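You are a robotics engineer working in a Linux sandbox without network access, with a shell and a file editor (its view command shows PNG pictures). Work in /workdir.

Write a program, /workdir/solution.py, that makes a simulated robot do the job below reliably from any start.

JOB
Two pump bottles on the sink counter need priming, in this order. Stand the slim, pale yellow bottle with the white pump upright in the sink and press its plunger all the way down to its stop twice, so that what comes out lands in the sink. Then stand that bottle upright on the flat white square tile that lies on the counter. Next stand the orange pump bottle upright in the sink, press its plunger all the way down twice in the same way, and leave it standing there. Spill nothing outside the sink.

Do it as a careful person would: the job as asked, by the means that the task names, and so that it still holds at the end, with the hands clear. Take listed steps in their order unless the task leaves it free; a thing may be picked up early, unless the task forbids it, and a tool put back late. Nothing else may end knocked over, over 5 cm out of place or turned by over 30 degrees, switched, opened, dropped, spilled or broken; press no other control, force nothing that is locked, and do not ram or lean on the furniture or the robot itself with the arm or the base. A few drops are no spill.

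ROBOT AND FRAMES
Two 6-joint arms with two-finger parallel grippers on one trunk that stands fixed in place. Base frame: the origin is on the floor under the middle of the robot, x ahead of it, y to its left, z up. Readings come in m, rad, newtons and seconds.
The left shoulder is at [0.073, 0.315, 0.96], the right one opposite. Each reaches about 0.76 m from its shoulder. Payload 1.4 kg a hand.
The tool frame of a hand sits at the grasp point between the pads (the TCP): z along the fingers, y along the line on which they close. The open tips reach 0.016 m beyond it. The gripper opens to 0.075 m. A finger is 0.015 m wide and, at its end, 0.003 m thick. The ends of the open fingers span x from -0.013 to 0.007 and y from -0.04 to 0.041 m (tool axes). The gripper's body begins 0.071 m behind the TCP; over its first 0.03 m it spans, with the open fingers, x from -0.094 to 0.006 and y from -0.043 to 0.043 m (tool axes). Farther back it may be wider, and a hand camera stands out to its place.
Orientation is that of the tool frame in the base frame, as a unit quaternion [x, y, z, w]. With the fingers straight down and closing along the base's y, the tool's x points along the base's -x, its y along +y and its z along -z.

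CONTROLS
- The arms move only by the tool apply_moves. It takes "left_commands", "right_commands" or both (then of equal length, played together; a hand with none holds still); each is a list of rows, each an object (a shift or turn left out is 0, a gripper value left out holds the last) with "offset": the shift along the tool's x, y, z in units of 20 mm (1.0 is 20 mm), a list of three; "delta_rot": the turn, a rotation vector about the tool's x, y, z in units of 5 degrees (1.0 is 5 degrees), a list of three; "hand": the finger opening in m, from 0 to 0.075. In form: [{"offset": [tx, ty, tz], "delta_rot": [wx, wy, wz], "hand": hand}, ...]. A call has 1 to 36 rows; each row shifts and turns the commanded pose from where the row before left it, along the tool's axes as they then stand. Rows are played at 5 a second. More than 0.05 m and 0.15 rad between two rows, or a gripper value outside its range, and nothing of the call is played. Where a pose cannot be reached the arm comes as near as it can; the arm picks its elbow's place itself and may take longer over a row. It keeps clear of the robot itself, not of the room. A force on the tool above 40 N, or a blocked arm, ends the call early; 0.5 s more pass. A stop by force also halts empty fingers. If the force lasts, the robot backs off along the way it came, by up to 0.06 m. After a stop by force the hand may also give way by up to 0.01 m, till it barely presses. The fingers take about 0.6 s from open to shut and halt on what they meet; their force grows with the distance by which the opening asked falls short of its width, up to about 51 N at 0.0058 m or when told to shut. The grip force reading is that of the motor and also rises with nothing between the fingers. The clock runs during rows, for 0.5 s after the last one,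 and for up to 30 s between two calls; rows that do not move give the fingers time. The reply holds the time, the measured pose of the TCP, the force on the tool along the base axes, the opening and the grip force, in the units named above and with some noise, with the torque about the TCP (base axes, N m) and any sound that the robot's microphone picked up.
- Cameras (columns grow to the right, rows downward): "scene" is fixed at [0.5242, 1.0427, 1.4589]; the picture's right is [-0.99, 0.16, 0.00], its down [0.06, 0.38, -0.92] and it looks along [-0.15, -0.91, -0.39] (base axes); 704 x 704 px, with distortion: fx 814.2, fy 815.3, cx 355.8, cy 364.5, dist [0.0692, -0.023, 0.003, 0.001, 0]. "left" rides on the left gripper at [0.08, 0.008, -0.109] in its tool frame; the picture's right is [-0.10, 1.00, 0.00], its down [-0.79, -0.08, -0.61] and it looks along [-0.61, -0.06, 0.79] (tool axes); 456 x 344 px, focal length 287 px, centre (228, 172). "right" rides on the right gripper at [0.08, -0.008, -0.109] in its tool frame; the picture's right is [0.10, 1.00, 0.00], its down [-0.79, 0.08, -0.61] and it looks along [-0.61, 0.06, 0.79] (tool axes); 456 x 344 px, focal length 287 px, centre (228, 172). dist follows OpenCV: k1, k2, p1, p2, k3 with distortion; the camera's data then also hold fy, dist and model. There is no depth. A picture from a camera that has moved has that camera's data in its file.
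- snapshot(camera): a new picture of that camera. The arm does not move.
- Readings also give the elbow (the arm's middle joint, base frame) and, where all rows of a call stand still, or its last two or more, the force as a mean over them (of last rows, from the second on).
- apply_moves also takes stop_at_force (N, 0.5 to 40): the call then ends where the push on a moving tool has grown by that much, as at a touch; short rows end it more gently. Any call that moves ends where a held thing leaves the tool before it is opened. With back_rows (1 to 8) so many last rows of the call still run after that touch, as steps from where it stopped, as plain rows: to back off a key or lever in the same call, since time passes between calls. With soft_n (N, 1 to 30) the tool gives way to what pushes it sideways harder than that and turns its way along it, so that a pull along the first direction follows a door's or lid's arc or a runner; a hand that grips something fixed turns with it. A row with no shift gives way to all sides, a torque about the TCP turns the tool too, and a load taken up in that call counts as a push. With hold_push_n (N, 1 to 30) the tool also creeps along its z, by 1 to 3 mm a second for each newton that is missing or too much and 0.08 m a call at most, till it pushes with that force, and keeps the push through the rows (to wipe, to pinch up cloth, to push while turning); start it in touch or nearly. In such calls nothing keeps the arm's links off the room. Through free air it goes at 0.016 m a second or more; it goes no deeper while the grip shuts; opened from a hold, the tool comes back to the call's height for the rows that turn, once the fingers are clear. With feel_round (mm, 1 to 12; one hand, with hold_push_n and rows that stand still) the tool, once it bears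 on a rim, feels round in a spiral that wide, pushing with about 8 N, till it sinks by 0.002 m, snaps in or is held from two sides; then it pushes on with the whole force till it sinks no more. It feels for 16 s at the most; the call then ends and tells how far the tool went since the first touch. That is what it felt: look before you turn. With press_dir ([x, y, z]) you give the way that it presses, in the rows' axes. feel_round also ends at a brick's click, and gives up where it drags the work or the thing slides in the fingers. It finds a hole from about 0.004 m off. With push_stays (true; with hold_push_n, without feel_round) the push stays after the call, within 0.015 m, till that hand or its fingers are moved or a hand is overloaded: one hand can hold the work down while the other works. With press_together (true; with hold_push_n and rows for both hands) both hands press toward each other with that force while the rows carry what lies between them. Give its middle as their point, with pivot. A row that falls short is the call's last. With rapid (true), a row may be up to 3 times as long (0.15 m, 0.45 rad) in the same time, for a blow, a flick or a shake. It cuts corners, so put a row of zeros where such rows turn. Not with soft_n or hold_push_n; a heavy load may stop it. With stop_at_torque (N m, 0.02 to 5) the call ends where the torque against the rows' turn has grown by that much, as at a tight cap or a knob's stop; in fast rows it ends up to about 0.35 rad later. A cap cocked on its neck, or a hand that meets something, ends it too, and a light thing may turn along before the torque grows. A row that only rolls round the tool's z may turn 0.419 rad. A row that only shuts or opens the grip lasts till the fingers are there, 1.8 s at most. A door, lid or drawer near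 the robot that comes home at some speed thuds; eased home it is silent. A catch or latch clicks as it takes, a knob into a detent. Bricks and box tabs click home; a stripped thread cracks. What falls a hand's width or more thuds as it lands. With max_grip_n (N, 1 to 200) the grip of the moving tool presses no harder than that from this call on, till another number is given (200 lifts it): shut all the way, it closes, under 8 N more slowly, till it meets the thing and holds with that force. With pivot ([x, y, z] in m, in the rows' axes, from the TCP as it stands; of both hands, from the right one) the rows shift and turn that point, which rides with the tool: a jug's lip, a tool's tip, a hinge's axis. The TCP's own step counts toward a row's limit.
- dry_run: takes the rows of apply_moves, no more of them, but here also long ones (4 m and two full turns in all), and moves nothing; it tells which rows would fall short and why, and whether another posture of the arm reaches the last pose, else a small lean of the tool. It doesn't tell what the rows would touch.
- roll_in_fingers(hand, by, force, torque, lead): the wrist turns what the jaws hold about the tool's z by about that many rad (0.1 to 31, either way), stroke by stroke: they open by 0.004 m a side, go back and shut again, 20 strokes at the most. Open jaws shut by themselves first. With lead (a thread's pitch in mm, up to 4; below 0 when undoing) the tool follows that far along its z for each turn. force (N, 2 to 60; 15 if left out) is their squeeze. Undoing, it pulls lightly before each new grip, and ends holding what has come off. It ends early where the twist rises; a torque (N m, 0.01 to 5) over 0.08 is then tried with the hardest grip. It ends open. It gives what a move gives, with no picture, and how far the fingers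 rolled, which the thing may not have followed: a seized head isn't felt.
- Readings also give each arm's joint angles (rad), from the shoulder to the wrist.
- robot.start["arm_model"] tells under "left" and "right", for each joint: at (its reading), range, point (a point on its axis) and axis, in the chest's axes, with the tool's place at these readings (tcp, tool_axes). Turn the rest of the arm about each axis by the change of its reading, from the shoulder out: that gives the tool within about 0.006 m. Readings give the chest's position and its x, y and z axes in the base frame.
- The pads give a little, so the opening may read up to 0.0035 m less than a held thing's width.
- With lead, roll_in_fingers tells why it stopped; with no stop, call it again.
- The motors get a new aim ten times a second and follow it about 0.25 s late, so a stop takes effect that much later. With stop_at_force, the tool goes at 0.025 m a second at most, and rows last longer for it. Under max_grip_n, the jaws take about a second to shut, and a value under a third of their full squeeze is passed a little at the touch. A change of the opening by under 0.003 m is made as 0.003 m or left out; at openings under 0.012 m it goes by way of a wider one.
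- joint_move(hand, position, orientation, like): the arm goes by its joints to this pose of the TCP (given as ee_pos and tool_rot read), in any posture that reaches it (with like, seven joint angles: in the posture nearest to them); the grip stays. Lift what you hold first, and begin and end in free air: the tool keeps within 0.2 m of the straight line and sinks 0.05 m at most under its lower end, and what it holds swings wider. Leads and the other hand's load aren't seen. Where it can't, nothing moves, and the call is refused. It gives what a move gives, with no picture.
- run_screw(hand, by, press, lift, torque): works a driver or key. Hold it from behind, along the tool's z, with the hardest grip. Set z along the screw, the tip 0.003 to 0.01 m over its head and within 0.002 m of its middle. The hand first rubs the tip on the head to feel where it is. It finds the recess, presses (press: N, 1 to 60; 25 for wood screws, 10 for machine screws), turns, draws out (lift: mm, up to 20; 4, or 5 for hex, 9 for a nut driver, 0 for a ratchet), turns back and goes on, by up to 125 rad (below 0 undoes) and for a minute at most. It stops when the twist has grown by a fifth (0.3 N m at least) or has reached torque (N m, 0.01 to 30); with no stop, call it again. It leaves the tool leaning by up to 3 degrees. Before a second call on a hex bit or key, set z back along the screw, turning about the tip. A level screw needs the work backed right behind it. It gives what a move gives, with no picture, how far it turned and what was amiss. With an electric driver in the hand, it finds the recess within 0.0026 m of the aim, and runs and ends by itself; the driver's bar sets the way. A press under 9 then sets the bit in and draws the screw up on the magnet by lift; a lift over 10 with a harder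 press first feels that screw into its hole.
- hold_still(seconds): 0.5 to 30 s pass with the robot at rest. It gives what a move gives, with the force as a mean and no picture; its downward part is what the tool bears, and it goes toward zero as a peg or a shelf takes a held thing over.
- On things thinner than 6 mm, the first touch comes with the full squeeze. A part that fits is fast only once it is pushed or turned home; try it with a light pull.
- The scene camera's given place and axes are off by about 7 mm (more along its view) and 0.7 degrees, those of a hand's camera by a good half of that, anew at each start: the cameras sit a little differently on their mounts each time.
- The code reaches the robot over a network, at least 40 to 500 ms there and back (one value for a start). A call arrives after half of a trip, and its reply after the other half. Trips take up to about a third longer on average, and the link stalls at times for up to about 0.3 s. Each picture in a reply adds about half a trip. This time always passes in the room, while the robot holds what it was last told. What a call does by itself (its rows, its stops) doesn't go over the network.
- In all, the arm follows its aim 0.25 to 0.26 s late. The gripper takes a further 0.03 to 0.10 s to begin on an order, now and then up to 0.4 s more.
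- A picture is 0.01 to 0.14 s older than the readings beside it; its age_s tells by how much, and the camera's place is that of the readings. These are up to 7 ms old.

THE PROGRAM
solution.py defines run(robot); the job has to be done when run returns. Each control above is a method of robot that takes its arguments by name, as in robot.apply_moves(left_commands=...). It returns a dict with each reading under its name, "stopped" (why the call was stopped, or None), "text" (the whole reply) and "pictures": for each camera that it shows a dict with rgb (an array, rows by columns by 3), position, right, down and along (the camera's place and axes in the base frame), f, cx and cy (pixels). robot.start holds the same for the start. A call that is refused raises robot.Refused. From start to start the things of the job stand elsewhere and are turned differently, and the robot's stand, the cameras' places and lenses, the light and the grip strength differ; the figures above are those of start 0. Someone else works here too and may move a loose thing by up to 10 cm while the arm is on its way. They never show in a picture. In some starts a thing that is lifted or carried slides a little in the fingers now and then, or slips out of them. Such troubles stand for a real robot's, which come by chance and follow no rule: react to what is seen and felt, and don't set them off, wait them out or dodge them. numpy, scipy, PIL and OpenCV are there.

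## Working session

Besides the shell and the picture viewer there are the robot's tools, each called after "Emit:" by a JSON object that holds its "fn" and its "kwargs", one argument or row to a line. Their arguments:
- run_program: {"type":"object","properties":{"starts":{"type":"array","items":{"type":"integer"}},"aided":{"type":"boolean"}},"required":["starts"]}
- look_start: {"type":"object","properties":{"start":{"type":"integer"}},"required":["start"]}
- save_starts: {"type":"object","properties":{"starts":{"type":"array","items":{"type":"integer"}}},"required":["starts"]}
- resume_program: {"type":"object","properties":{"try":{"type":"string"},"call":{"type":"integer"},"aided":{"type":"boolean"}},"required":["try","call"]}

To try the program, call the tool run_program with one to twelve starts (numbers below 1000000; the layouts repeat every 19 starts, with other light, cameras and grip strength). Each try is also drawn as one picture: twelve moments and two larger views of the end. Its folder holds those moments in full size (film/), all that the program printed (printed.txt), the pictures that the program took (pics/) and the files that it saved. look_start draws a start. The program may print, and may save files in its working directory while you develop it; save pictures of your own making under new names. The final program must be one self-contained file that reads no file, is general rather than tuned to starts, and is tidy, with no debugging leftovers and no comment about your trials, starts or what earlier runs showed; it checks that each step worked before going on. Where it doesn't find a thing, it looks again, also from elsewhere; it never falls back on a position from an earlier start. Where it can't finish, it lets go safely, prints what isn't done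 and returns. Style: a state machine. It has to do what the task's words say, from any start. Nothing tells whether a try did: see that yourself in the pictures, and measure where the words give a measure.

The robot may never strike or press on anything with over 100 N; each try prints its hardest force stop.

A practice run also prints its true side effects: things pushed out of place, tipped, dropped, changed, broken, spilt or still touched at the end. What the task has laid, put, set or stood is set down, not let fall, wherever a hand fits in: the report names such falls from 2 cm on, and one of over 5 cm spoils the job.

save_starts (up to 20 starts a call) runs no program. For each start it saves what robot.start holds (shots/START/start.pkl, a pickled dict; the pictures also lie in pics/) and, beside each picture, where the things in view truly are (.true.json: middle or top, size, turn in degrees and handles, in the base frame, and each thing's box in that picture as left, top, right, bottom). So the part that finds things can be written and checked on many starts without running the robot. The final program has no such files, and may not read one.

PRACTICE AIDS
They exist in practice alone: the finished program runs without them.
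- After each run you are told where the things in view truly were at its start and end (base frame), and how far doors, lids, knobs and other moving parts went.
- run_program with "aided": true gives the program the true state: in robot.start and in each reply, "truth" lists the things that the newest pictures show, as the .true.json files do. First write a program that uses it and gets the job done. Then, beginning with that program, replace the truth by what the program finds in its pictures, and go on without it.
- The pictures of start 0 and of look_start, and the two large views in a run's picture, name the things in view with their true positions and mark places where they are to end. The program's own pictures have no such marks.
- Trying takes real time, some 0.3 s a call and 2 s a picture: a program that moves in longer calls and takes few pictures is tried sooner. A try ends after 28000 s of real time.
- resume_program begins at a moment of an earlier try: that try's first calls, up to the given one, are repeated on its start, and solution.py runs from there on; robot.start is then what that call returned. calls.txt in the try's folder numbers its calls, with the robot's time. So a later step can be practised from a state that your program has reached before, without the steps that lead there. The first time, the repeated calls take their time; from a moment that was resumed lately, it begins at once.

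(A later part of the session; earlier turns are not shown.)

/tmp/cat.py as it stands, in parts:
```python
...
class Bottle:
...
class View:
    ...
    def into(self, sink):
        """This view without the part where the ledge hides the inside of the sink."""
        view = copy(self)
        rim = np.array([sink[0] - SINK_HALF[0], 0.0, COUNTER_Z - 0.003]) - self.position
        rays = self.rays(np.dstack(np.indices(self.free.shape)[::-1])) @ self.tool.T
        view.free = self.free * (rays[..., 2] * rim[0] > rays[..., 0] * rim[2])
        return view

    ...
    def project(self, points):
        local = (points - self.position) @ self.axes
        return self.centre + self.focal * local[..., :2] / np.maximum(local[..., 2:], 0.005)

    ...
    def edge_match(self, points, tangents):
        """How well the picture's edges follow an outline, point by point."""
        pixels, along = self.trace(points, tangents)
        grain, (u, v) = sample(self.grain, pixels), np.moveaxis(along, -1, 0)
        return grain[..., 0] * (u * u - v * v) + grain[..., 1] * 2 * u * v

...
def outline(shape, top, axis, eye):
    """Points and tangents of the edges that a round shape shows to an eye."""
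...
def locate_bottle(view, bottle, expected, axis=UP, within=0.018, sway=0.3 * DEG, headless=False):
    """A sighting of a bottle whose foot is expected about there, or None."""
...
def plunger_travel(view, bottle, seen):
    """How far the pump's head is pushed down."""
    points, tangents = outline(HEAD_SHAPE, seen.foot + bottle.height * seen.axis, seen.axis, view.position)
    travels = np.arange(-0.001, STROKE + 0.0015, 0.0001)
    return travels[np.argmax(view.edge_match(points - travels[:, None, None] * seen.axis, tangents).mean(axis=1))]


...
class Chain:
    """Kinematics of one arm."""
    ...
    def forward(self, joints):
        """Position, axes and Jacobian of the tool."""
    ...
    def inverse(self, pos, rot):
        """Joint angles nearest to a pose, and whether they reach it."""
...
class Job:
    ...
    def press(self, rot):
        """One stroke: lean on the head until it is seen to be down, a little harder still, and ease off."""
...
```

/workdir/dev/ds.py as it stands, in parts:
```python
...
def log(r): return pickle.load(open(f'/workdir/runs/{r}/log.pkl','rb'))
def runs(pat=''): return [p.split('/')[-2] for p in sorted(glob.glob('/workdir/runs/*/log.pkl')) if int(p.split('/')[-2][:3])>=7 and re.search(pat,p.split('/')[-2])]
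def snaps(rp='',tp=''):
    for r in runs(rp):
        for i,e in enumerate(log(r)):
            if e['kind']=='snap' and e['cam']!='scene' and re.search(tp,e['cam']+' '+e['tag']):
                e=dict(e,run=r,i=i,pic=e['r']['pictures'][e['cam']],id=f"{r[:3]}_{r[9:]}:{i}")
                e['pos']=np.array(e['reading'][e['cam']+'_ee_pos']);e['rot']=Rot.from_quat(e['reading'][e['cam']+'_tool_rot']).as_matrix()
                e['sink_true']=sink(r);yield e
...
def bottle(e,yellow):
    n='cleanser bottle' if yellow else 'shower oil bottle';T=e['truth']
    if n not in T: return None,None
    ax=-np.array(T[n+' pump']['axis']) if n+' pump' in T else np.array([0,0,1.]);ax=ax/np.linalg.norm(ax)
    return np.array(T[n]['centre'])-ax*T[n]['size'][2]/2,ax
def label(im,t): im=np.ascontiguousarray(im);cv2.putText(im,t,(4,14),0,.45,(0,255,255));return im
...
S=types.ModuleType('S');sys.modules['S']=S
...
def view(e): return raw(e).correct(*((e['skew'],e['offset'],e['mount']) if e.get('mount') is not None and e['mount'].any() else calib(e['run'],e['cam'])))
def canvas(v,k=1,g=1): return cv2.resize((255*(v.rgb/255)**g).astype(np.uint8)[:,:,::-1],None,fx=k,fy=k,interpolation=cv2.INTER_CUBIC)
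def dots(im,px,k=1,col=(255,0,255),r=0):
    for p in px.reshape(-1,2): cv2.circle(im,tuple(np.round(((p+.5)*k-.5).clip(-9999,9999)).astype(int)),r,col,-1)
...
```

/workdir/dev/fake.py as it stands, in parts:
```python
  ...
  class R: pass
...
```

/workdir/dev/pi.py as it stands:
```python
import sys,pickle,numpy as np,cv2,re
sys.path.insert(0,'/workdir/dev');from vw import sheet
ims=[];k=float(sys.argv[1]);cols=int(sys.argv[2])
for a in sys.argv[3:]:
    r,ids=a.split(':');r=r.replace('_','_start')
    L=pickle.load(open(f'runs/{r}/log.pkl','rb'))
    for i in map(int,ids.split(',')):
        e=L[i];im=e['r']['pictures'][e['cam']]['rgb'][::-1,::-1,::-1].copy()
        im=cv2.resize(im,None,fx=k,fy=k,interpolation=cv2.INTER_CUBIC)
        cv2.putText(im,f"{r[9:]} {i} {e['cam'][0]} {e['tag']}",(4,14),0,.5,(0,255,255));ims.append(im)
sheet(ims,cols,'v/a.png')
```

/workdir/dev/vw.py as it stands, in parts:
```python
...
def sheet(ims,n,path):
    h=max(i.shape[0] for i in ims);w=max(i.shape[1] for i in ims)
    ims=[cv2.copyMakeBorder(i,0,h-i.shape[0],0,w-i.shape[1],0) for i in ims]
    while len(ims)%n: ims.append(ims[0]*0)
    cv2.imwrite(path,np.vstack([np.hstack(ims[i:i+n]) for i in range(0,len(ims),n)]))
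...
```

```bash
cd /workdir && python dev/pi.py 1 3 014_89:136,139,147 && python dev/lg.py 014_start91 'pick|approach' | cut -c1-200 | sed -n 8,32p
```

```text
29 55.9 l pick/move p[442 499 1092] e[0 0 2] r[-0.1 -0.4 -0.0] L1.7 w26.4 | foot[439 498 916] ax[1 -1] col-tcp[-1 -4 -8] pump-0.0
97 167.2 l approach/park/move p[259 300 1092] e[-1 0 0] r[-0.1 0.1 0.3] L0.0 w74.4 | foot[552 100 724] ax[-0 -0] col-tcp[293 -200 -202] pump-0.0
98 170.2 r approach/park/move p[186 -143 1110] e[-0 1 0] r[0.4 -0.4 0.6] L0.0 w74.9 | foot[552 100 724] ax[-0 -0] col-tcp[366 243 -219] pump-0.0
99 173.5 r approach/move p[431 54 990] e[-2 -3 1] r[0.1 0.3 -0.1] L0.0 w74.9 | foot[552 100 724] ax[-0 -0] col-tcp[121 47 -99] pump-0.0
101 176.1 r approach/move p[494 110 952] e[-3 2 7] r[-0.0 -1.0 0.5] L0.0 w74.9 | foot[552 100 724] ax[-0 -0] col-tcp[58 -10 -62] pump-0.0
103 179.2 r pick/move p[544 118 914] e[-2 1 2] r[0.3 -0.3 0.2] L0.0 w74.9 | foot[552 100 724] ax[-0 -0] col-tcp[8 -18 -23] pump-0.0
104 180.7 r pick/settle p[548 120 918] e[1 2 6] r[-0.3 -0.6 0.2] L0.0 w74.9 | foot[552 100 724] ax[-0 -0] col-tcp[5 -20 -27] pump-0.0
105 182.2 r pick/settle p[545 117 904] e[-2 -1 -8] r[0.2 0.6 -0.2] L0.0 w74.9 | foot[552 100 724] ax[-0 -0] col-tcp[7 -17 -13] pump-0.0
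106 183.7 r pick/settle p[548 120 920] e[1 2 8] r[-0.2 -0.6 0.2] L0.0 w74.9 | foot[552 100 724] ax[-0 -0] col-tcp[4 -19 -29] pump-0.0
107 185.2 r pick/settle p[545 114 895] e[-2 -4 -17] r[0.8 1.5 -0.4] L0.0 w74.9 | foot[552 100 724] ax[-0 -0] col-tcp[7 -14 -4] pump-0.0
115 204.2 l approach/park/move p[257 298 1089] e[-3 -2 -3] r[-0.0 0.3 0.4] L0.0 w74.4 | foot[552 100 724] ax[-0 -0] col-tcp[295 -198 -198] pump-0.0
116 207.1 r approach/park/move p[186 -144 1110] e[-0 0 1] r[0.1 0.1 0.5] L0.0 w74.9 | foot[552 100 724] ax[-0 -0] col-tcp[366 244 -219] pump-0.0
117 210.4 r approach/move p[426 51 991] e[-1 -3 2] r[-0.3 -0.0 -0.2] L0.0 w74.9 | foot[552 100 724] ax[-0 -0] col-tcp[126 49 -101] pump-0.0
119 213.1 r approach/move p[496 108 949] e[-1 1 5] r[-0.0 -0.8 0.4] L0.0 w74.9 | foot[552 100 724] ax[-0 -0] col-tcp[56 -8 -59] pump-0.0
121 216.0 r pick/move p[543 120 915] e[-3 2 3] r[-0.1 -0.8 0.3] L0.0 w74.9 | foot[552 100 724] ax[-0 -0] col-tcp[9 -20 -24] pump-0.0
122 217.6 r pick/settle p[548 119 919] e[2 1 7] r[-0.3 -0.8 0.1] L0.0 w74.9 | foot[552 100 724] ax[-0 -0] col-tcp[4 -19 -28] pump-0.0
123 219.1 r pick/settle p[544 115 896] e[-2 -3 -15] r[0.6 1.5 -0.6] L0.0 w74.9 | foot[552 100 724] ax[-0 -0] col-tcp[8 -15 -6] pump-0.0
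124 220.6 r pick/settle p[544 116 908] e[-2 -3 -4] r[0.4 0.7 -0.4] L0.0 w74.9 | foot[552 100 724] ax[-0 -0] col-tcp[8 -16 -18] pump-0.0
125 222.2 r pick/settle p[545 117 906] e[-1 -1 -6] r[0.0 0.9 -0.3] L0.0 w74.9 | foot[552 100 724] ax[-0 -0] col-tcp[7 -17 -15] pump-0.0
127 224.5 r pick/move p[552 118 912] e[-6 -5 -1] r[-0.5 -0.6 0.2] L0.0 w74.9 | foot[552 100 724] ax[-0 -0] col-tcp[0 -18 -22] pump-0.0
128 226.0 r pick/settle p[548 114 894] e[-10 -9 -19] r[0.5 1.7 -0.5] L0.0 w74.9 | foot[552 100 724] ax[-0 -0] col-tcp[4 -14 -4] pump-0.0
129 227.5 r pick/settle p[548 113 887] e[-11 -10 -26] r[0.6 2.3 -0.7] L0.0 w74.9 | foot[552 100 724] ax[-0 -0] col-tcp[5 -13 3] pump-0.0
130 229.0 r pick/settle p[548 114 889] e[-10 -9 -24] r[0.6 2.0 -0.8] L0.0 w74.9 | foot[552 100 724] ax[-0 -0] col-tcp[4 -14 2] pump-0.0
131 230.6 r pick/settle p[547 114 886] e[-11 -8 -28] r[0.7 2.2 -1.0] L0.0 w74.9 | foot[552 100 724] ax[-0 -0] col-tcp[5 -14 5] pump-0.0
139 250.4 l approach/park/move p[260 297 1089] e[-0 -3 -3] r[0.3 0.3 0.7] L0.0 w74.4 | foot[552 100 724] ax[-0 -0] col-tcp[292 -197 -199] pump-0.0
```

View /workdir/v/a.png

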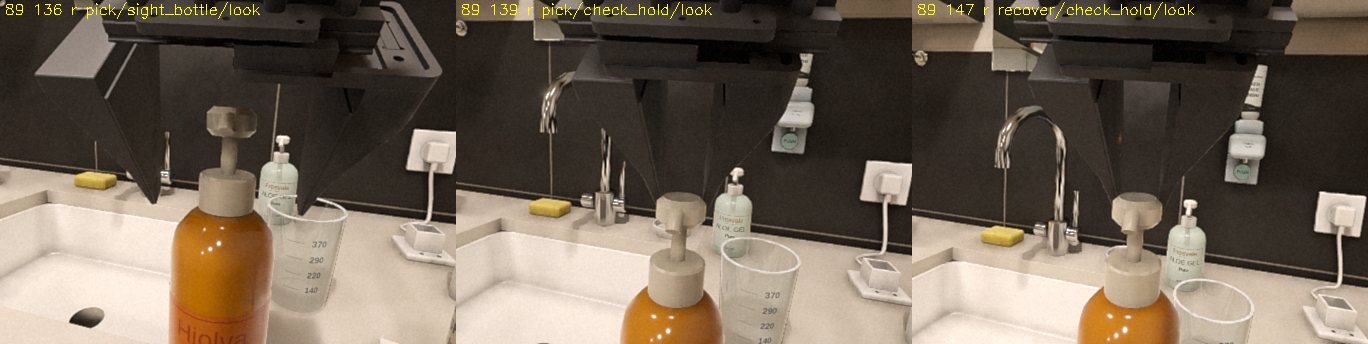

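```bash
cd /workdir/dev && python - <<'E'
from ds import *
np.set_printoptions(precision=3,suppress=True,linewidth=200)
L=log('014_start91')
ch=S.Chain(L[0]['r']['arm_model']['right'],np.array(L[0]['r']['chest position']))
print(ch.limits.T)
for i in list(range(101,108))+list(range(121,132)):
    e=L[i]
    if e['kind']!='move':continue
    q=np.delete(np.array(e['r']['right_joint angles']),2)
    qa,ok=ch.inverse(*e['aim'])
    p=np.array(e['r']['right_ee_pos'])
    print(i,e['tag'][-6:],ok,'qa',qa[1:4],'q-qa',(q-qa)[1:4],'trim',e['trim'][1:4],'e',(p-e['aim'][0])*1000, 'short' in e['r']['text'])
print(L[129]['r']['text'][:600])
E
```

```text
[[-2.533 -1.486  0.55  -1.486  0.085 -2.009]
 [ 2.969  2.009  3.004  1.486  3.057  2.009]]
101 h/move True qa [0.794 1.029 0.548] q-qa [-0.016  0.006 -0.003] trim [0. 0. 0.] e [-2.972  2.498  7.091] False
103 k/move True qa [1.06  0.675 0.622] q-qa [-0.011  0.013 -0.006] trim [0. 0. 0.] e [-2.256  0.69   2.038] False
104 settle True qa [1.06  0.675 0.622] q-qa [-0.001 -0.017  0.005] trim [ 0.009 -0.013  0.005] e [0.944 1.79  6.038] False
105 settle True qa [1.06  0.675 0.622] q-qa [ 0.008  0.011 -0.006] trim [ 0.01  -0.003  0.002] e [-1.556 -0.61  -8.262] False
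106 settle True qa [1.06  0.675 0.622] q-qa [ 0.006 -0.038  0.019] trim [ 0.007 -0.015  0.009] e [1.444 1.69  7.838] False
107 settle True qa [1.06  0.675 0.622] q-qa [ 0.017  0.02  -0.006] trim [ 0.004  0.008 -0.004] e [ -1.656  -3.51  -16.862] False
121 k/move False qa [1.116 0.55  0.723] q-qa [-0.029  0.049 -0.032] trim [0. 0. 0.] e [-3.191  1.553  2.993] False
122 settle False qa [1.116 0.55  0.723] q-qa [ 0.013 -0.049  0.021] trim [ 0.031 -0.057  0.035] e [1.909 0.653 7.293] False
123 settle False qa [1.116 0.55  0.723] q-qa [ 0.032 -0.019  0.021] trim [ 0.036 -0.051  0.035] e [ -2.391  -3.047 -15.307] False
124 settle False qa [1.116 0.55  0.723] q-qa [ 0.02  -0.039  0.034] trim [ 0.032 -0.06   0.043] e [-1.791 -2.647 -3.507] False
125 settle False qa [1.116 0.55  0.723] q-qa [ 0.031 -0.051  0.038] trim [ 0.034 -0.06   0.039] e [-1.291 -1.247 -5.707] False
127 k/move False qa [1.123 0.55  0.694] q-qa [ 0.024 -0.06   0.043] trim [ 0.034 -0.06   0.039] e [-6.296 -4.931 -0.903] False
128 settle False qa [1.123 0.55  0.694] q-qa [ 0.053 -0.068  0.069] trim [ 0.06 -0.06  0.06] e [ -9.696  -9.331 -18.803] False
129 settle False qa [1.123 0.55  0.694] q-qa [ 0.06  -0.06   0.063] trim [ 0.06 -0.06  0.06] e [-10.596  -9.831 -25.703] False
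130 settle False qa [1.123 0.55  0.694] q-qa [ 0.057 -0.056  0.058] trim [ 0.06 -0.06  0.06] e [ -9.796  -9.331 -24.403] False
131 settle False qa [1.123 0.55  0.694] q-qa [ 0.066 -0.063  0.062] trim [ 0.06 -0.06  0.06] e [-10.896  -8.431 -27.603] False
t: 227.5
left_ee_pos: [0.2575, 0.2988, 1.0886]
left_tool_rot: [-0.001, 0.959, -0.003, 0.284]
left_wrist_force: [-0.4, -1.0, 0.4]
left_torque: [-0.01, 0.0, 0.02]
left_gripper_width: 0.0744
left_grip_force: 0.1
left_joint angles: [0.002, -0.534, 0.0, 1.817, 1.283, 1.567, 0.005]
left_elbow: [-0.0548, 0.2999, 1.1869]
right_ee_pos: [0.5475, 0.1131, 0.8874]
right_tool_rot: [-0.128, 0.92, 0.066, 0.365]
right_wrist_force: [-0.5, -0.2, 0.8]
right_torque: [-0.01, 0.0, 0.02]
right_gripper_width: 0.0749
right_grip_force: 0.0
right_joint angles: [0.756, 1.183, 0.0, 0.49, 0.757, 1.868, 0.368]
right_elbow: [
```

```bash
cd /workdir && python dev/lg.py 014_start76 'press' | cut -c1-200; python - <<'E'
import pickle
L=pickle.load(open('runs/014_start76/log.pkl','rb'))
print([(i,e['tag']) for i,e in enumerate(L) if e['kind']=='snap' and 'press' in e['tag']])
E
```

```text
52 80.0 l pump/press/lean/move p[588 274 941] e[-2 -1 1] r[-0.0 0.3 -0.1] L-1.0 w0.0 | foot[594 273 724] ax[-0 -0] col-tcp[6 -1 -50] pump-0.0 Fz2.7
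53 81.2 l pump/press/lean/move p[587 276 938] e[-1 1 -2] r[0.1 0.6 0.1] L-4.0 w0.0 | foot[594 273 724] ax[-0 -0] col-tcp[7 -3 -48] pump1.7 Fz3.9
54 82.4 l pump/press/lean/move p[588 276 935] e[-0 1 -3] r[0.1 0.4 0.1] L-7.0 w0.0 | foot[594 273 724] ax[-0 -0] col-tcp[6 -3 -45] pump4.1 Fz7.5
55 83.6 l pump/press/lean/move p[587 275 931] e[1 0 -4] r[0.1 0.3 0.1] L-10.0 w0.0 | foot[594 273 724] ax[-0 -0] col-tcp[7 -2 -41] pump7.2 Fz8.6
57 85.2 l pump/press/lean/move p[589 275 928] e[2 0 -3] r[0.0 -0.5 0.0] L-11.5 w0.0 | foot[594 273 724] ax[-0 -0] col-tcp[5 -2 -37] pump8.7 Fz9.0
59 86.8 l pump/press/lean/move p[587 274 925] e[2 -1 -3] r[0.2 -0.4 -0.0] L-13.8 w0.0 | foot[594 273 724] ax[-0 -0] col-tcp[7 -1 -35] pump10.7 Fz13.0
60 88.0 l pump/press/lean/move p[591 275 928] e[4 -0 3] r[0.1 -1.4 0.0] L-10.5 w0.0 | foot[594 273 724] ax[-0 -0] col-tcp[3 -2 -38] pump8.3 Fz9.3
61 89.3 l pump/press/lean/move p[592 275 933] e[4 0 4] r[0.1 -1.6 0.0] L-7.1 w0.0 | foot[594 273 724] ax[-0 -0] col-tcp[2 -2 -42] pump5.9 Fz8.9
62 90.5 l pump/press/lean/move p[590 275 936] e[2 0 4] r[0.1 -1.1 0.0] L-3.8 w0.0 | foot[594 273 724] ax[-0 -0] col-tcp[4 -2 -46] pump3.2 Fz2.9
63 91.9 l pump/press/lean/move p[591 275 940] e[1 1 4] r[0.1 -1.1 -0.1] L-0.5 w0.0 | foot[594 273 724] ax[-0 -0] col-tcp[3 -2 -50] pump0.2 Fz-0.4
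64 93.4 l pump/press/move p[589 275 953] e[-1 -0 -4] r[0.1 0.4 -0.1] L0.0 w0.0 | foot[594 273 724] ax[-0 -0] col-tcp[5 -2 -62] pump-0.0 Fz-0.6
68 97.7 l pump/press/lean/move p[589 274 941] e[-1 1 1] r[0.1 0.0 -0.0] L-1.0 w0.0 | foot[594 273 724] ax[-0 -0] col-tcp[5 -1 -51] pump-0.0 Fz1.8
69 98.9 l pump/press/lean/move p[588 273 939] e[-1 0 -1] r[0.1 0.3 -0.0] L-4.0 w0.0 | foot[594 273 724] ax[-0 -0] col-tcp[6 -0 -49] pump1.0 Fz3.2
70 100.1 l pump/press/lean/move p[587 274 936] e[-1 1 -4] r[0.1 0.3 -0.0] L-7.0 w0.0 | foot[594 273 724] ax[-0 -0] col-tcp[7 -1 -45] pump4.1 Fz6.8
71 101.3 l pump/press/lean/move p[587 273 932] e[0 0 -4] r[-0.1 0.0 0.1] L-10.0 w0.0 | foot[594 273 724] ax[-0 -0] col-tcp[7 -0 -41] pump6.9 Fz10.0
73 102.9 l pump/press/lean/move p[587 273 929] e[1 -0 -2] r[-0.1 -0.1 0.1] L-11.6 w0.0 | foot[594 273 724] ax[-0 -0] col-tcp[7 0 -39] pump8.1 Fz10.5
75 104.6 l pump/press/lean/move p[587 273 926] e[1 -0 -4] r[-0.1 -0.3 0.1] L-13.8 w0.0 | foot[594 273 724] ax[-0 -0] col-tcp[7 0 -35] pump10.4 Fz12.0
76 105.8 l pump/press/lean/move p[586 274 923] e[1 1 -3] r[-0.1 -0.3 -0.0] L-16.1 w0.0 | foot[594 273 724] ax[-0 -0] col-tcp[8 -1 -32] pump12.7 Fz13.7
78 107.4 l pump/press/lean/move p[584 273 919] e[-0 -0 -3] r[-0.1 0.2 0.1] L-19.3 w0.0 | foot[594 273 724] ax[-0 -0] col-tcp[10 0 -29] pump13.0 Fz18.1
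79 108.6 l pump/press/lean/move p[587 273 922] e[2 -0 2] r[0.0 -1.1 0.1] L-16.2 w0.0 | foot[594 273 724] ax[-0 -0] col-tcp[7 0 -31] pump13.0 Fz15.5
80 109.8 l pump/press/lean/move p[589 273 926] e[4 -0 4] r[0.0 -1.2 0.1] L-13.1 w0.0 | foot[594 273 724] ax[-0 -0] col-tcp[5 0 -35] pump10.3 Fz13.0
81 111.0 l pump/press/lean/move p[591 273 929] e[4 -0 3] r[-0.1 -1.6 0.1] L-9.9 w0.0 | foot[594 273 724] ax[-0 -0] col-tcp[3 0 -38] pump8.3 Fz9.2
82 112.3 l pump/press/lean/move p[589 272 933] e[2 -1 4] r[0.0 -1.1 0.1] L-6.8 w0.0 | foot[594 273 724] ax[-0 -0] col-tcp[5 1 -42] pump5.7 Fz6.2
83 113.5 l pump/press/lean/move p[588 273 937] e[-0 0 4] r[-0.1 -0.7 0.1] L-3.6 w0.0 | foot[594 273 724] ax[-0 -0] col-tcp[5 0 -46] pump3.1 Fz2.3
84 114.7 l pump/press/lean/move p[589 273 941] e[-1 0 5] r[0.0 -0.6 0.0] L-0.5 w0.0 | foot[594 273 724] ax[-0 -0] col-tcp[5 0 -51] pump-0.0 Fz0.5
85 116.1 l pump/press/move p[587 272 950] e[-2 -1 -6] r[0.1 0.7 0.1] L0.0 w0.0 | foot[594 273 724] ax[-0 -0] col-tcp[7 1 -60] pump-0.0 Fz-0.5
[(56, 'pump/press/look'), (58, 'pump/press/look'), (72, 'pump/press/look'), (74, 'pump/press/look'), (77, 'pump/press/look')]
```

```bash
cd /workdir/dev && python - <<'E'
from ds import *
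np.set_printoptions(precision=3,suppress=True,linewidth=200)
import collections
for r in runs('011|014'):
    L=log(r);d=[];n=collections.Counter();run=0;A=[]
    for a,b in zip(L,L[1:]):
        if a['kind']=='move' and b['kind']=='snap' and a['side']+'_ee_pos' in b['r']:
            d.append(np.linalg.norm(np.array(a['r'][a['side']+'_ee_pos'])-b['r'][a['side']+'_ee_pos'])*1000)
        if 'settle' in b['tag']:
            run+=1
            s=b['side'];q=lambda e:np.delete(np.array(e['r'][s+'_joint angles']),2)
            if a['kind']=='move': A.append(np.r_[b['trim']-a['trim'],q(b)-q(a),q(b)[2]])
        elif run: n[run]+=1;run=0
    A=np.array(A)
    print(r,'drift',np.percentile(d,[50,90,100]) if d else None,'settles',[n[k] for k in (1,2,3,4)],'gain',np.array([A[:,j]@A[:,6+j]/(A[:,j]@A[:,j]) for j in range(6)]),'elbow min',A[:,-1].min())
E
```

```text
011_start58 drift None settles [10, 0, 0, 0] gain [1.229 1.246 1.591 1.446 1.06  0.18 ] elbow min 0.796
011_start59 drift None settles [7, 7, 1, 0] gain [0.994 0.969 1.573 1.449 1.167 1.047] elbow min 0.789
011_start60 drift None settles [9, 2, 0, 0] gain [1.141 0.937 1.752 1.665 1.457 1.017] elbow min 0.897
011_start61 drift None settles [9, 1, 1, 2] gain [1.047 0.907 1.416 1.454 0.707 0.849] elbow min 0.888
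011_start63 drift None settles [6, 4, 0, 2] gain [1.21  1.153 1.67  1.562 1.076 1.115] elbow min 0.67
011_start64 drift None settles [7, 2, 1, 2] gain [0.798 1.193 1.8   1.997 0.946 1.101] elbow min 0.805
011_start66 drift None settles [8, 1, 3, 0] gain [1.067 0.841 1.453 1.369 0.576 0.554] elbow min 0.815
011_start67 drift None settles [6, 3, 1, 2] gain [1.11  0.911 1.375 1.278 0.965 0.975] elbow min 0.846
011_start69 drift None settles [4, 2, 1, 4] gain [0.903 0.922 1.422 1.7   0.878 0.83 ] elbow min 0.84
011_start71 drift None settles [5, 5, 0, 3] gain [1.157 0.919 1.257 0.966 0.56  0.833] elbow min 0.719
014_start76 drift None settles [7, 1, 0, 1] gain [0.97  0.908 1.328 1.075 0.872 0.283] elbow min 0.819
014_start81 drift None settles [6, 4, 3, 1] gain [1.133 0.867 1.325 1.34  1.028 1.021] elbow min 0.698
014_start84 drift None settles [8, 2, 0, 1] gain [1.043 0.945 1.428 1.322 1.232 0.63 ] elbow min 0.838
014_start87 drift None settles [10, 2, 1, 1] gain [1.132 0.861 1.568 1.385 1.012 0.936] elbow min 0.855
014_start89 drift None settles [2, 1, 2, 1] gain [1.544 1.145 1.328 1.421 1.175 1.265] elbow min 0.705
014_start91 drift None settles [8, 3, 1, 13] gain [1.055 0.817 1.392 1.041 0.87  0.889] elbow min 0.466
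014_start92 drift None settles [5, 2, 1, 2] gain [0.852 1.177 1.547 1.467 0.828 0.942] elbow min 0.878
014_start93 drift None settles [8, 2, 1, 1] gain [1.102 0.962 1.454 1.147 0.794 0.774] elbow min 0.852
014_start94 drift None settles [6, 2, 1, 2] gain [0.768 0.696 0.919 1.266 0.92  0.944] elbow min 0.757
```

```bash
cd /workdir/dev && cat > pt.py <<'E'
from ds import *
import os
D=[]
for e in snaps('008|009|010|011|014','press/look'):
    y='yellow' in e['bottle'];n='cleanser bottle' if y else 'shower oil bottle'
    if n+' pump' not in e['truth'] or e.get('mount') is None or not e['mount'].any(): continue
    D.append(dict({k:e[k] for k in('id','run','pic','pos','rot','cam','skew','offset','mount','sink','load','bottle')},reading={e['cam']+'_gripper_width':0.},true=e['truth'][n+' pump']['now']))
pickle.dump(D,open('/tmp/press.pkl','wb'));print(len(D))
E
python pt.py; cat > pt2.py <<'E'
from ds import *
B={True:S.Bottle("y", 0.0185, 0.173, 1.7, S.pale_yellow),False:S.Bottle("o", 0.026, 0.178, 3.3, S.orange)}
def items():
    for e in pickle.load(open('/tmp/press.pkl','rb')):
        v=view(e).into(e['sink']);b=B['yellow' in e['bottle']]
        tip=v.tcp+v.tool@S.FINGERTIP
        seen=S.locate_bottle(v,b,tip-(b.height+S.HEAD_HEIGHT-.8*S.STROKE)*S.UP,within=.012,sway=.3*S.DEG,headless=True)
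        yield e,v,b,seen,tip
if __name__=='__main__':
    out=[];ims=[]
    for e,v,b,seen,tip in items():
        if not seen: print(e['id'],'none');continue
        t=S.plunger_travel(v,b,seen);top=seen.foot+b.height*seen.axis
        t2=S.HEAD_HEIGHT-(tip-top)@seen.axis
        out.append((e['true'],t,t2,-e['load']))
        if abs(t-e['true'])>.0015:
            print(e['id'],b.name,f"F{-e['load']:.0f} true {e['true']*1000:.1f} meas {t*1000:.1f} tip {t2*1000:.1f}")
            c=v.project(top+.01*S.UP).astype(int);im=canvas(v,3)
            p,_=S.outline(S.HEAD_SHAPE,top,seen.axis,v.position);dots(im,v.project(p-t*seen.axis),3,(0,0,255),1);dots(im,v.project(p-e['true']*seen.axis),3,(0,255,0),1)
            ims.append(label(im[3*(c[1]-55):3*(c[1]+55),3*(c[0]-55):3*(c[0]+55)][::-1,::-1],e['id']))
    out=np.array(out);err=(out[:,1:3]-out[:,:1])*1000
    print(len(out),np.percentile(err,[0,5,25,50,75,95,100],axis=0).T.round(1))
    for lo,hi in((9,11),(13,15),(15,16.5),(16.5,18),(18,30)):
        m=(out[:,3]>=lo)&(out[:,3]<hi)
        if m.any(): print(lo,hi,m.sum(),np.percentile(out[m,0]*1000,[0,10,50,90,100]).round(1))
    if ims: sheet(ims[:12],4,'/workdir/v/a.png')
E
python pt2.py
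```

```text
181
010_19:72 y F10 true 6.8 meas 10.0 tip 6.4
011_58:155 o F10 true 6.5 meas 8.0 tip 6.7
011_58:176 o F15 true 11.8 meas 13.5 tip 12.7
011_71:195 o F16 true 11.3 meas 13.1 tip 12.5
014_76:56 y F10 true 7.2 meas 10.7 tip 7.0
014_76:58 y F12 true 8.7 meas 11.8 tip 8.7
014_76:72 y F10 true 6.9 meas 10.6 tip 7.1
014_81:79 y F10 true 7.5 meas 10.8 tip 7.0
014_84:80 y F10 true 6.5 meas 8.4 tip 6.3
014_87:77 y F10 true 6.8 meas 8.6 tip 4.8
014_91:59 y F14 true 11.2 meas 13.4 tip 10.9
014_91:79 y F15 true 11.4 meas 12.9 tip 10.6
014_91:338 o F10 true 7.3 meas 11.0 tip 6.0
014_91:362 o F14 true 12.0 meas 13.5 tip 12.1
181 [[-0.7 -0.5 -0.3  0.   0.3  1.8  3.7]
 [-2.2 -1.3 -0.7 -0.3  0.1  1.   1.7]]
9 11 82 [5.  6.  7.  7.9 8.6]
13 15 17 [10.  10.5 11.9 12.4 13. ]
15 16.5 40 [11.3 11.9 12.6 13.  13. ]
16.5 18 35 [11.1 12.1 12.8 13.  13. ]
18 30 2 [12.7 12.7 12.8 13.  13. ]
```

View /workdir/v/a.png

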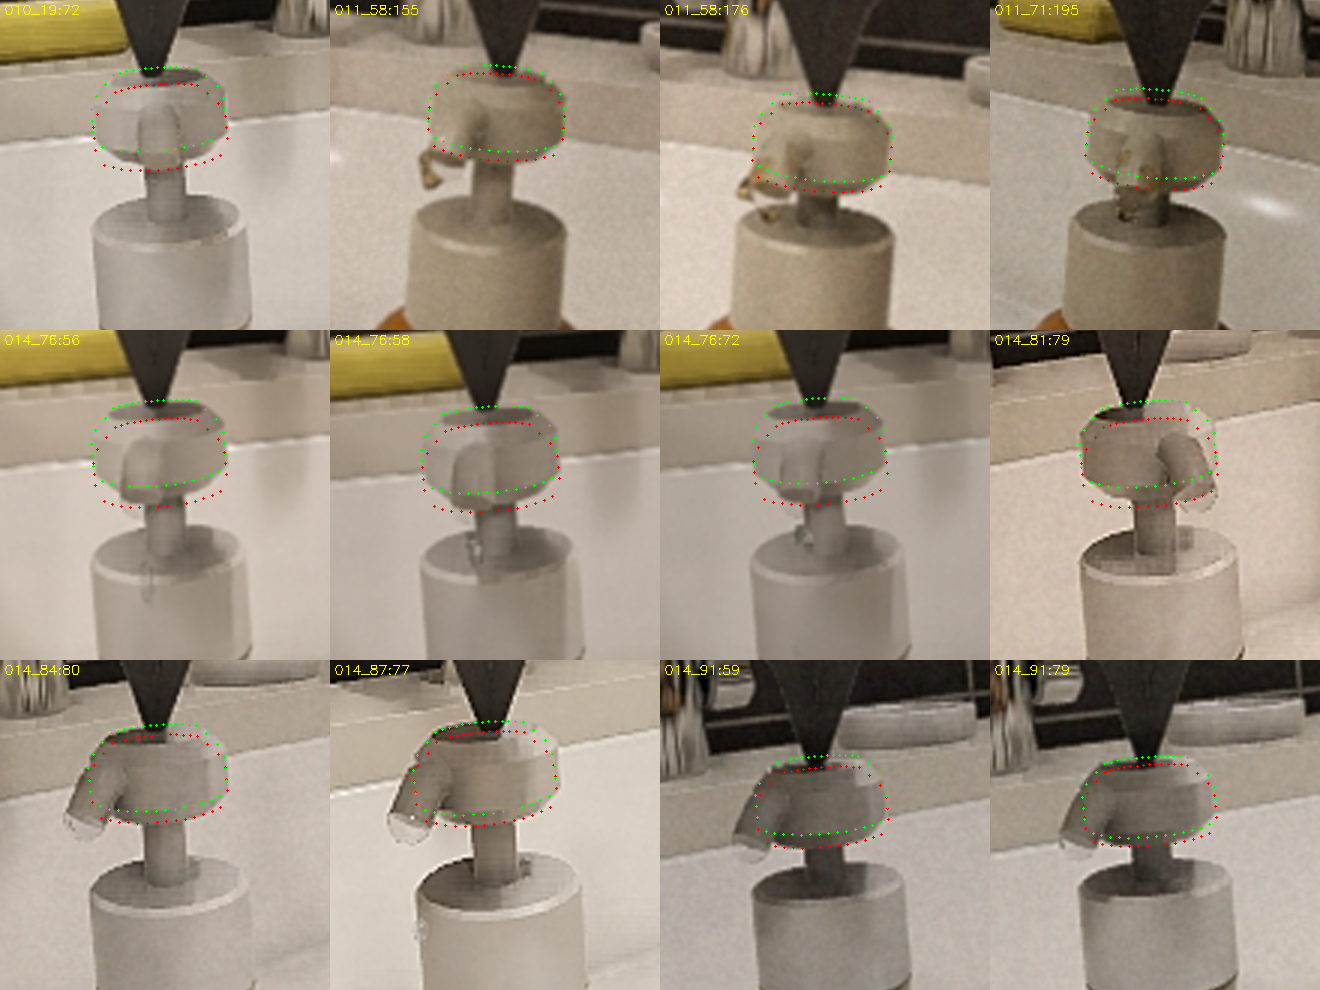

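```bash
cd /workdir/dev && cat > pt3.py <<'E'
from pt2 import *
H=S.HEAD_HEIGHT;R=S.HEAD_RADIUS
parts={'wall1':([(0.0312,0.009,0.0288,0.0112)],[]),'wall2':([(0.0272,R,0.0228,R)],[]),'sky':([],[(H,.0089,S.SKYLINE)]),'low':([],[(.0218,R,S.NEAR)]),
 'topnear':([],[(H,.0089,S.NEAR)]),'low2':([],[(.0218,.009,S.NEAR)]),'cham':([(0.022,0.0115,0.0199,0.009)],[])}
T=np.arange(-0.001,.0185,.0001);rows=[]
for e,v,b,seen,tip in items():
    top=seen.foot+b.height*seen.axis;c={}
    for k,sh in parts.items():
        p,t=S.outline(sh,top,seen.axis,v.position);c[k]=v.edge_match(p-T[:,None,None]*seen.axis,t).sum(axis=1)
    rows.append(dict(id=e['id'],true=e['true'],tip=H-(tip-top)@seen.axis,c=c,F=-e['load'],y=b.name,off=(tip-top)@v.tool[:,2]))
pickle.dump((T,rows),open('/tmp/pr.pkl','wb'))
for k in parts:
    m=np.mean([np.interp(r['true']+np.arange(-.004,.0041,.0005),T,r['c'][k]) for r in rows],axis=0);print(k,m.round(1))
E
python pt3.py
```

```text
wall1 [0.  0.  0.  0.2 0.6 1.2 1.9 2.1 1.7 1.  0.4 0.1 0.1 0.3 0.4 0.3 0.1]
wall2 [1.1 1.3 1.4 1.7 2.1 2.3 2.4 2.5 2.6 2.8 2.8 2.6 2.4 2.2 2.1 1.9 1.6]
sky [0.4 0.4 0.4 0.3 0.3 0.4 0.9 2.1 3.  3.2 2.3 1.2 1.6 3.1 4.9 5.5 4.2]
low [-2.6 -2.8 -2.8 -2.9 -2.9 -1.9  1.1  4.9  6.   5.2  5.3  5.9  4.9  2.7
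  0.9  0.3 -0.1]
topnear [ 0.5  0.8  1.4  2.   2.   1.3  1.8  5.1  7.3  5.6  1.4 -1.2 -1.8 -1.4
 -0.   2.1  2.4]
low2 [-2.3 -2.4 -2.6 -2.7 -2.7 -2.9 -2.8 -1.4  2.1  5.6  5.9  4.8  5.7  6.9
  5.6  2.6  0.4]
cham [-0.5 -0.5 -0.6 -0.6 -0.5 -0.3  0.3  1.1  1.8  2.2  2.   1.4  0.7  0.2
  0.  -0.  -0.1]
```

```bash
cd /workdir/dev && python - <<'E'
import pickle,numpy as np
T,rows=pickle.load(open('/tmp/pr.pkl','rb'))
def ev(keys,w,N=40):
    m=T<.0145
    err=np.array([T[m][np.argmax((sum(r['c'][k] for k in keys)/N-w*((T-r['tip'])/.001)**2)[m])]-r['true'] for r in rows])*1000
    print(keys,w,np.percentile(err,[0,2,10,50,90,98,100]).round(1))
for keys in(['wall1','wall2','sky','low'],['wall1','wall2','sky','low','topnear'],['wall1','wall2','low','topnear']):
    for w in(0,.01,.02,.04): ev(keys,w)
E
```

```text
['wall1', 'wall2', 'sky', 'low'] 0 [-0.7 -0.6 -0.4  0.   1.   3.2  3.7]
['wall1', 'wall2', 'sky', 'low'] 0.01 [-0.7 -0.6 -0.4 -0.1  0.6  1.4  2.1]
['wall1', 'wall2', 'sky', 'low'] 0.02 [-0.8 -0.6 -0.5 -0.1  0.6  1.2  1.7]
['wall1', 'wall2', 'sky', 'low'] 0.04 [-0.8 -0.6 -0.5 -0.1  0.6  1.1  1.7]
['wall1', 'wall2', 'sky', 'low', 'topnear'] 0 [-0.5 -0.5 -0.4  0.   0.6  0.8  1.1]
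['wall1', 'wall2', 'sky', 'low', 'topnear'] 0.01 [-0.6 -0.5 -0.4  0.   0.5  0.8  1.1]
['wall1', 'wall2', 'sky', 'low', 'topnear'] 0.02 [-0.6 -0.5 -0.4  0.   0.5  0.8  1.1]
['wall1', 'wall2', 'sky', 'low', 'topnear'] 0.04 [-0.7 -0.5 -0.4 -0.1  0.5  0.8  1.1]
['wall1', 'wall2', 'low', 'topnear'] 0 [-0.6 -0.6 -0.5 -0.1  0.5  0.8  1.1]
['wall1', 'wall2', 'low', 'topnear'] 0.01 [-0.6 -0.6 -0.5 -0.1  0.5  0.8  1.1]
['wall1', 'wall2', 'low', 'topnear'] 0.02 [-0.7 -0.6 -0.5 -0.1  0.5  0.8  1.1]
['wall1', 'wall2', 'low', 'topnear'] 0.04 [-0.8 -0.6 -0.4 -0.1  0.5  0.8  1.1]
```

```bash
cd /workdir/dev && cat fake.py ed.py; cat truth_eyes.py; ls
```

```text
# kinematic stand-in to catch coding errors and check planning
import sys,pickle,json,glob,numpy as np,os,time
from scipy.spatial.transform import Rotation as Rot
SINK={3:(.645,-.01),9:(.645,-.01),11:(.645,-.01),12:(.695,.04),15:(.645,.04),16:(.645,-.06),17:(.645,-.01)}
def layout(s):
    T={}
    for f in glob.glob(f'/workdir/shots/{s}/pics/*.true.json'):
        for t in json.load(open(f))['things']: T[t['name']]=t
    if s in SINK: T['care sink']={'name':'care sink','top':[*SINK[s],.724]}
    return T
if __name__=='__main__':
  sys.path.insert(0,'/workdir');import solution as S
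  class R: pass
  for s in range(19):
    r=R();r.start=pickle.load(open(f'/workdir/shots/{s}/start.pkl','rb'));r.Refused=KeyError;T=layout(s)
    j=S.Job(r);j.sink=np.array(T['care sink']['top'][:2]);j.tile=np.r_[T['white swatch tile']['centre'][:2],.888]
    j.yellow.foot=np.r_[T['cleanser bottle']['centre'][:2],.88];j.orange.foot=np.r_[T['shower oil bottle']['centre'][:2],.88]
    def tt(h): j.hand=h
    j.take_turn=tt;out=f'{s}: ';t0=time.time()
    for k in range(12):
        if not j.to_do: break
        st=j.plan()
        if st==S.State.PICK:
            t=j.trip;out+=f"{j.hand.side[0]}>{t.place.name}{t.goal[:2].round(3)} t{t.tilt/S.DEG:.0f} d{(t.pick_heading-j.hand.bearing(j.bottle.foot))/S.DEG:.0f},{(t.goal_heading-j.hand.bearing(t.goal))/S.DEG:.0f} | ";j.bottle.foot=t.goal
        elif st==S.State.PUMP: j.bottle.strokes=2
        else: j.to_do.pop(0)
    print(out,round(time.time()-t0,1))
class Ed:
    def __init__(s,p): s.p='/workdir/'+p;s.s=open(s.p).read()
    def sub(s,a,b):
        assert s.s.count(a)==1,(a,s.s.count(a));s.s=s.s.replace(a,b);return s
    def between(s,a,b,new):
        i=s.s.index(a);j=s.s.index(b,i);s.s=s.s[:i]+new+s.s[j:];return s
    def save(s): open(s.p,'w').write(s.s)
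def _tb(bottle):
    n='cleanser bottle' if 'yellow' in bottle.name else 'shower oil bottle'
    c=np.array(_TRUE[n]['centre']);ax=-unit(np.array(_TRUE[n+' pump']['axis']))
    return c-ax*bottle.height/2,ax
def find_sink(views):
    if 'care sink' in _TRUE: return np.array(_TRUE['care sink']['top'][:2])
    return np.array(_TRUE['toothbrush']['centre'][:2])+[.165,.62]
def find_tile(views): return np.r_[_TRUE['white swatch tile']['centre'][:2],TILE_Z]
def find_bottle(views,bottle):
    f,a=_tb(bottle);return f if a[2]>.99 else None
def fit_bottle(view,bottle,foot,axis): return _tb(bottle)
audit.py
ds.py
ed.py
fake.py
harness.py
lg.py
lib0.py
mk.sh
model0.py
pi.py
pics.py
pt.py
pt2.py
pt3.py
reach.py
resume.py
sim.py
st.py
survey_only.py
tb.py
tc.py
tf.py
tfind.py
tg.py
th.py
th2.py
to.py
to2.py
tp.py
tr.py
truth_eyes.py
ts.py
tshape.py
tt.py
tt2.py
vw.py
x1.py
zoom.py
```

```bash
cd /workdir/dev && python - <<'E'
from ds import *
np.set_printoptions(precision=3,suppress=True,linewidth=200)
mm=lambda v:(np.array(v)[:2]*1000).round().astype(int)
A=[]
for r in runs('011|014'):
    L=log(r)
    ids=[i for i,e in enumerate(L) if e['tag'].startswith('set_down/stand') and e['goal'] is not None and abs(e['goal'][2]-.888)<1e-3]
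    if not ids: continue
    def bel(e):
        s=e['side'];R=Rot.from_quat(e['r'][s+'_tool_rot']).as_matrix()@e['skew'];p=np.array(e['r'][s+'_ee_pos'])+e['offset']
        return p+R@e['hold'][0],p+R@(e['hold'][0]+.173*e['hold'][1])
    e=L[ids[-2]];T=np.array(L[-1]['truth']['white swatch tile']['centre']);f,ax=bottle(e,True);bf,bt=bel(e)
    row=[mm(e['goal']-T),mm(bf-e['goal']),mm(f+.173*ax-bt),mm((f-bf)-(f+.173*ax-bt)),mm(bottle(L[ids[-1]],True)[0]-T)];A.append(row)
    print(r[9:],'tile est',row[0],'servo',row[1],'warp',row[2],'lean',row[3],'final',row[4])
print(np.mean(A,axis=0).round(),np.std(A,axis=0).round())
ch=S.Chain(L[0]['r']['arm_model']['right'],np.array(L[0]['r']['chest position']))
for el in(.55,.7,.9,1.3,1.8):
    J=ch.forward(np.array([.7,1.3-el/2,el,1.1-el/2,1.8,.3]))[2]*np.array([1,1,1,.3,.3,.3])[:,None]
    print(el,np.linalg.svd(J)[1])
E
```

```text
58 tile est [ 1 -1] servo [-2 -2] warp [-4 -2] lean [2 4] final [-2 -1]
59 tile est [-9  2] servo [-6  3] warp [-8 -3] lean [0 1] final [-23   2]
60 tile est [-5 -1] servo [-3  1] warp [-6 -5] lean [-1  2] final [-15  -3]
61 tile est [-3  6] servo [-3  2] warp [-2  3] lean [ 3 -1] final [-6 10]
63 tile est [-2  0] servo [-5  1] warp [-5  5] lean [ 0 -4] final [-13   1]
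64 tile est [0 2] servo [0 0] warp [-1 -4] lean [-4  4] final [-5  2]
66 tile est [0 0] servo [-6  0] warp [-8 -6] lean [ 0 -1] final [-14  -7]
67 tile est [-7  3] servo [-4  0] warp [1 4] lean [-1 -4] final [-10   3]
69 tile est [-4 -3] servo [-6  0] warp [-3 -4] lean [0 2] final [-14  -6]
71 tile est [-2  7] servo [-1  0] warp [3 2] lean [-2 -1] final [-3  7]
81 tile est [-6  5] servo [-6  2] warp [-4 -1] lean [2 1] final [-14   8]
84 tile est [1 3] servo [-1  1] warp [1 1] lean [0 0] final [2 7]
87 tile est [-4  0] servo [-2  2] warp [-7  0] lean [ 2 -1] final [-11   0]
89 tile est [-2  0] servo [-4  2] warp [-2  2] lean [-5  1] final [-13   5]
91 tile est [1 9] servo [4 0] warp [ 3 -2] lean [-3  1] final [6 8]
92 tile est [-2  2] servo [-5  3] warp [-2 -1] lean [-4  4] final [-14   8]
93 tile est [-4  7] servo [-4  3] warp [1 6] lean [1 1] final [-6 17]
94 tile est [-2  1] servo [-4  0] warp [-1  1] lean [3 2] final [-4  3]
[[-3.  2.]
 [-3.  1.]
 [-2. -0.]
 [-0.  1.]
 [-9.  4.]] [[3. 3.]
 [3. 1.]
 [3. 3.]
 [2. 2.]
 [7. 6.]]
0.55 [0.881 0.737 0.323 0.267 0.209 0.025]
0.7 [0.881 0.731 0.323 0.267 0.208 0.036]
0.9 [0.878 0.72  0.322 0.266 0.206 0.05 ]
1.3 [0.866 0.689 0.319 0.258 0.198 0.075]
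1.8 [0.842 0.635 0.316 0.234 0.182 0.099]
```

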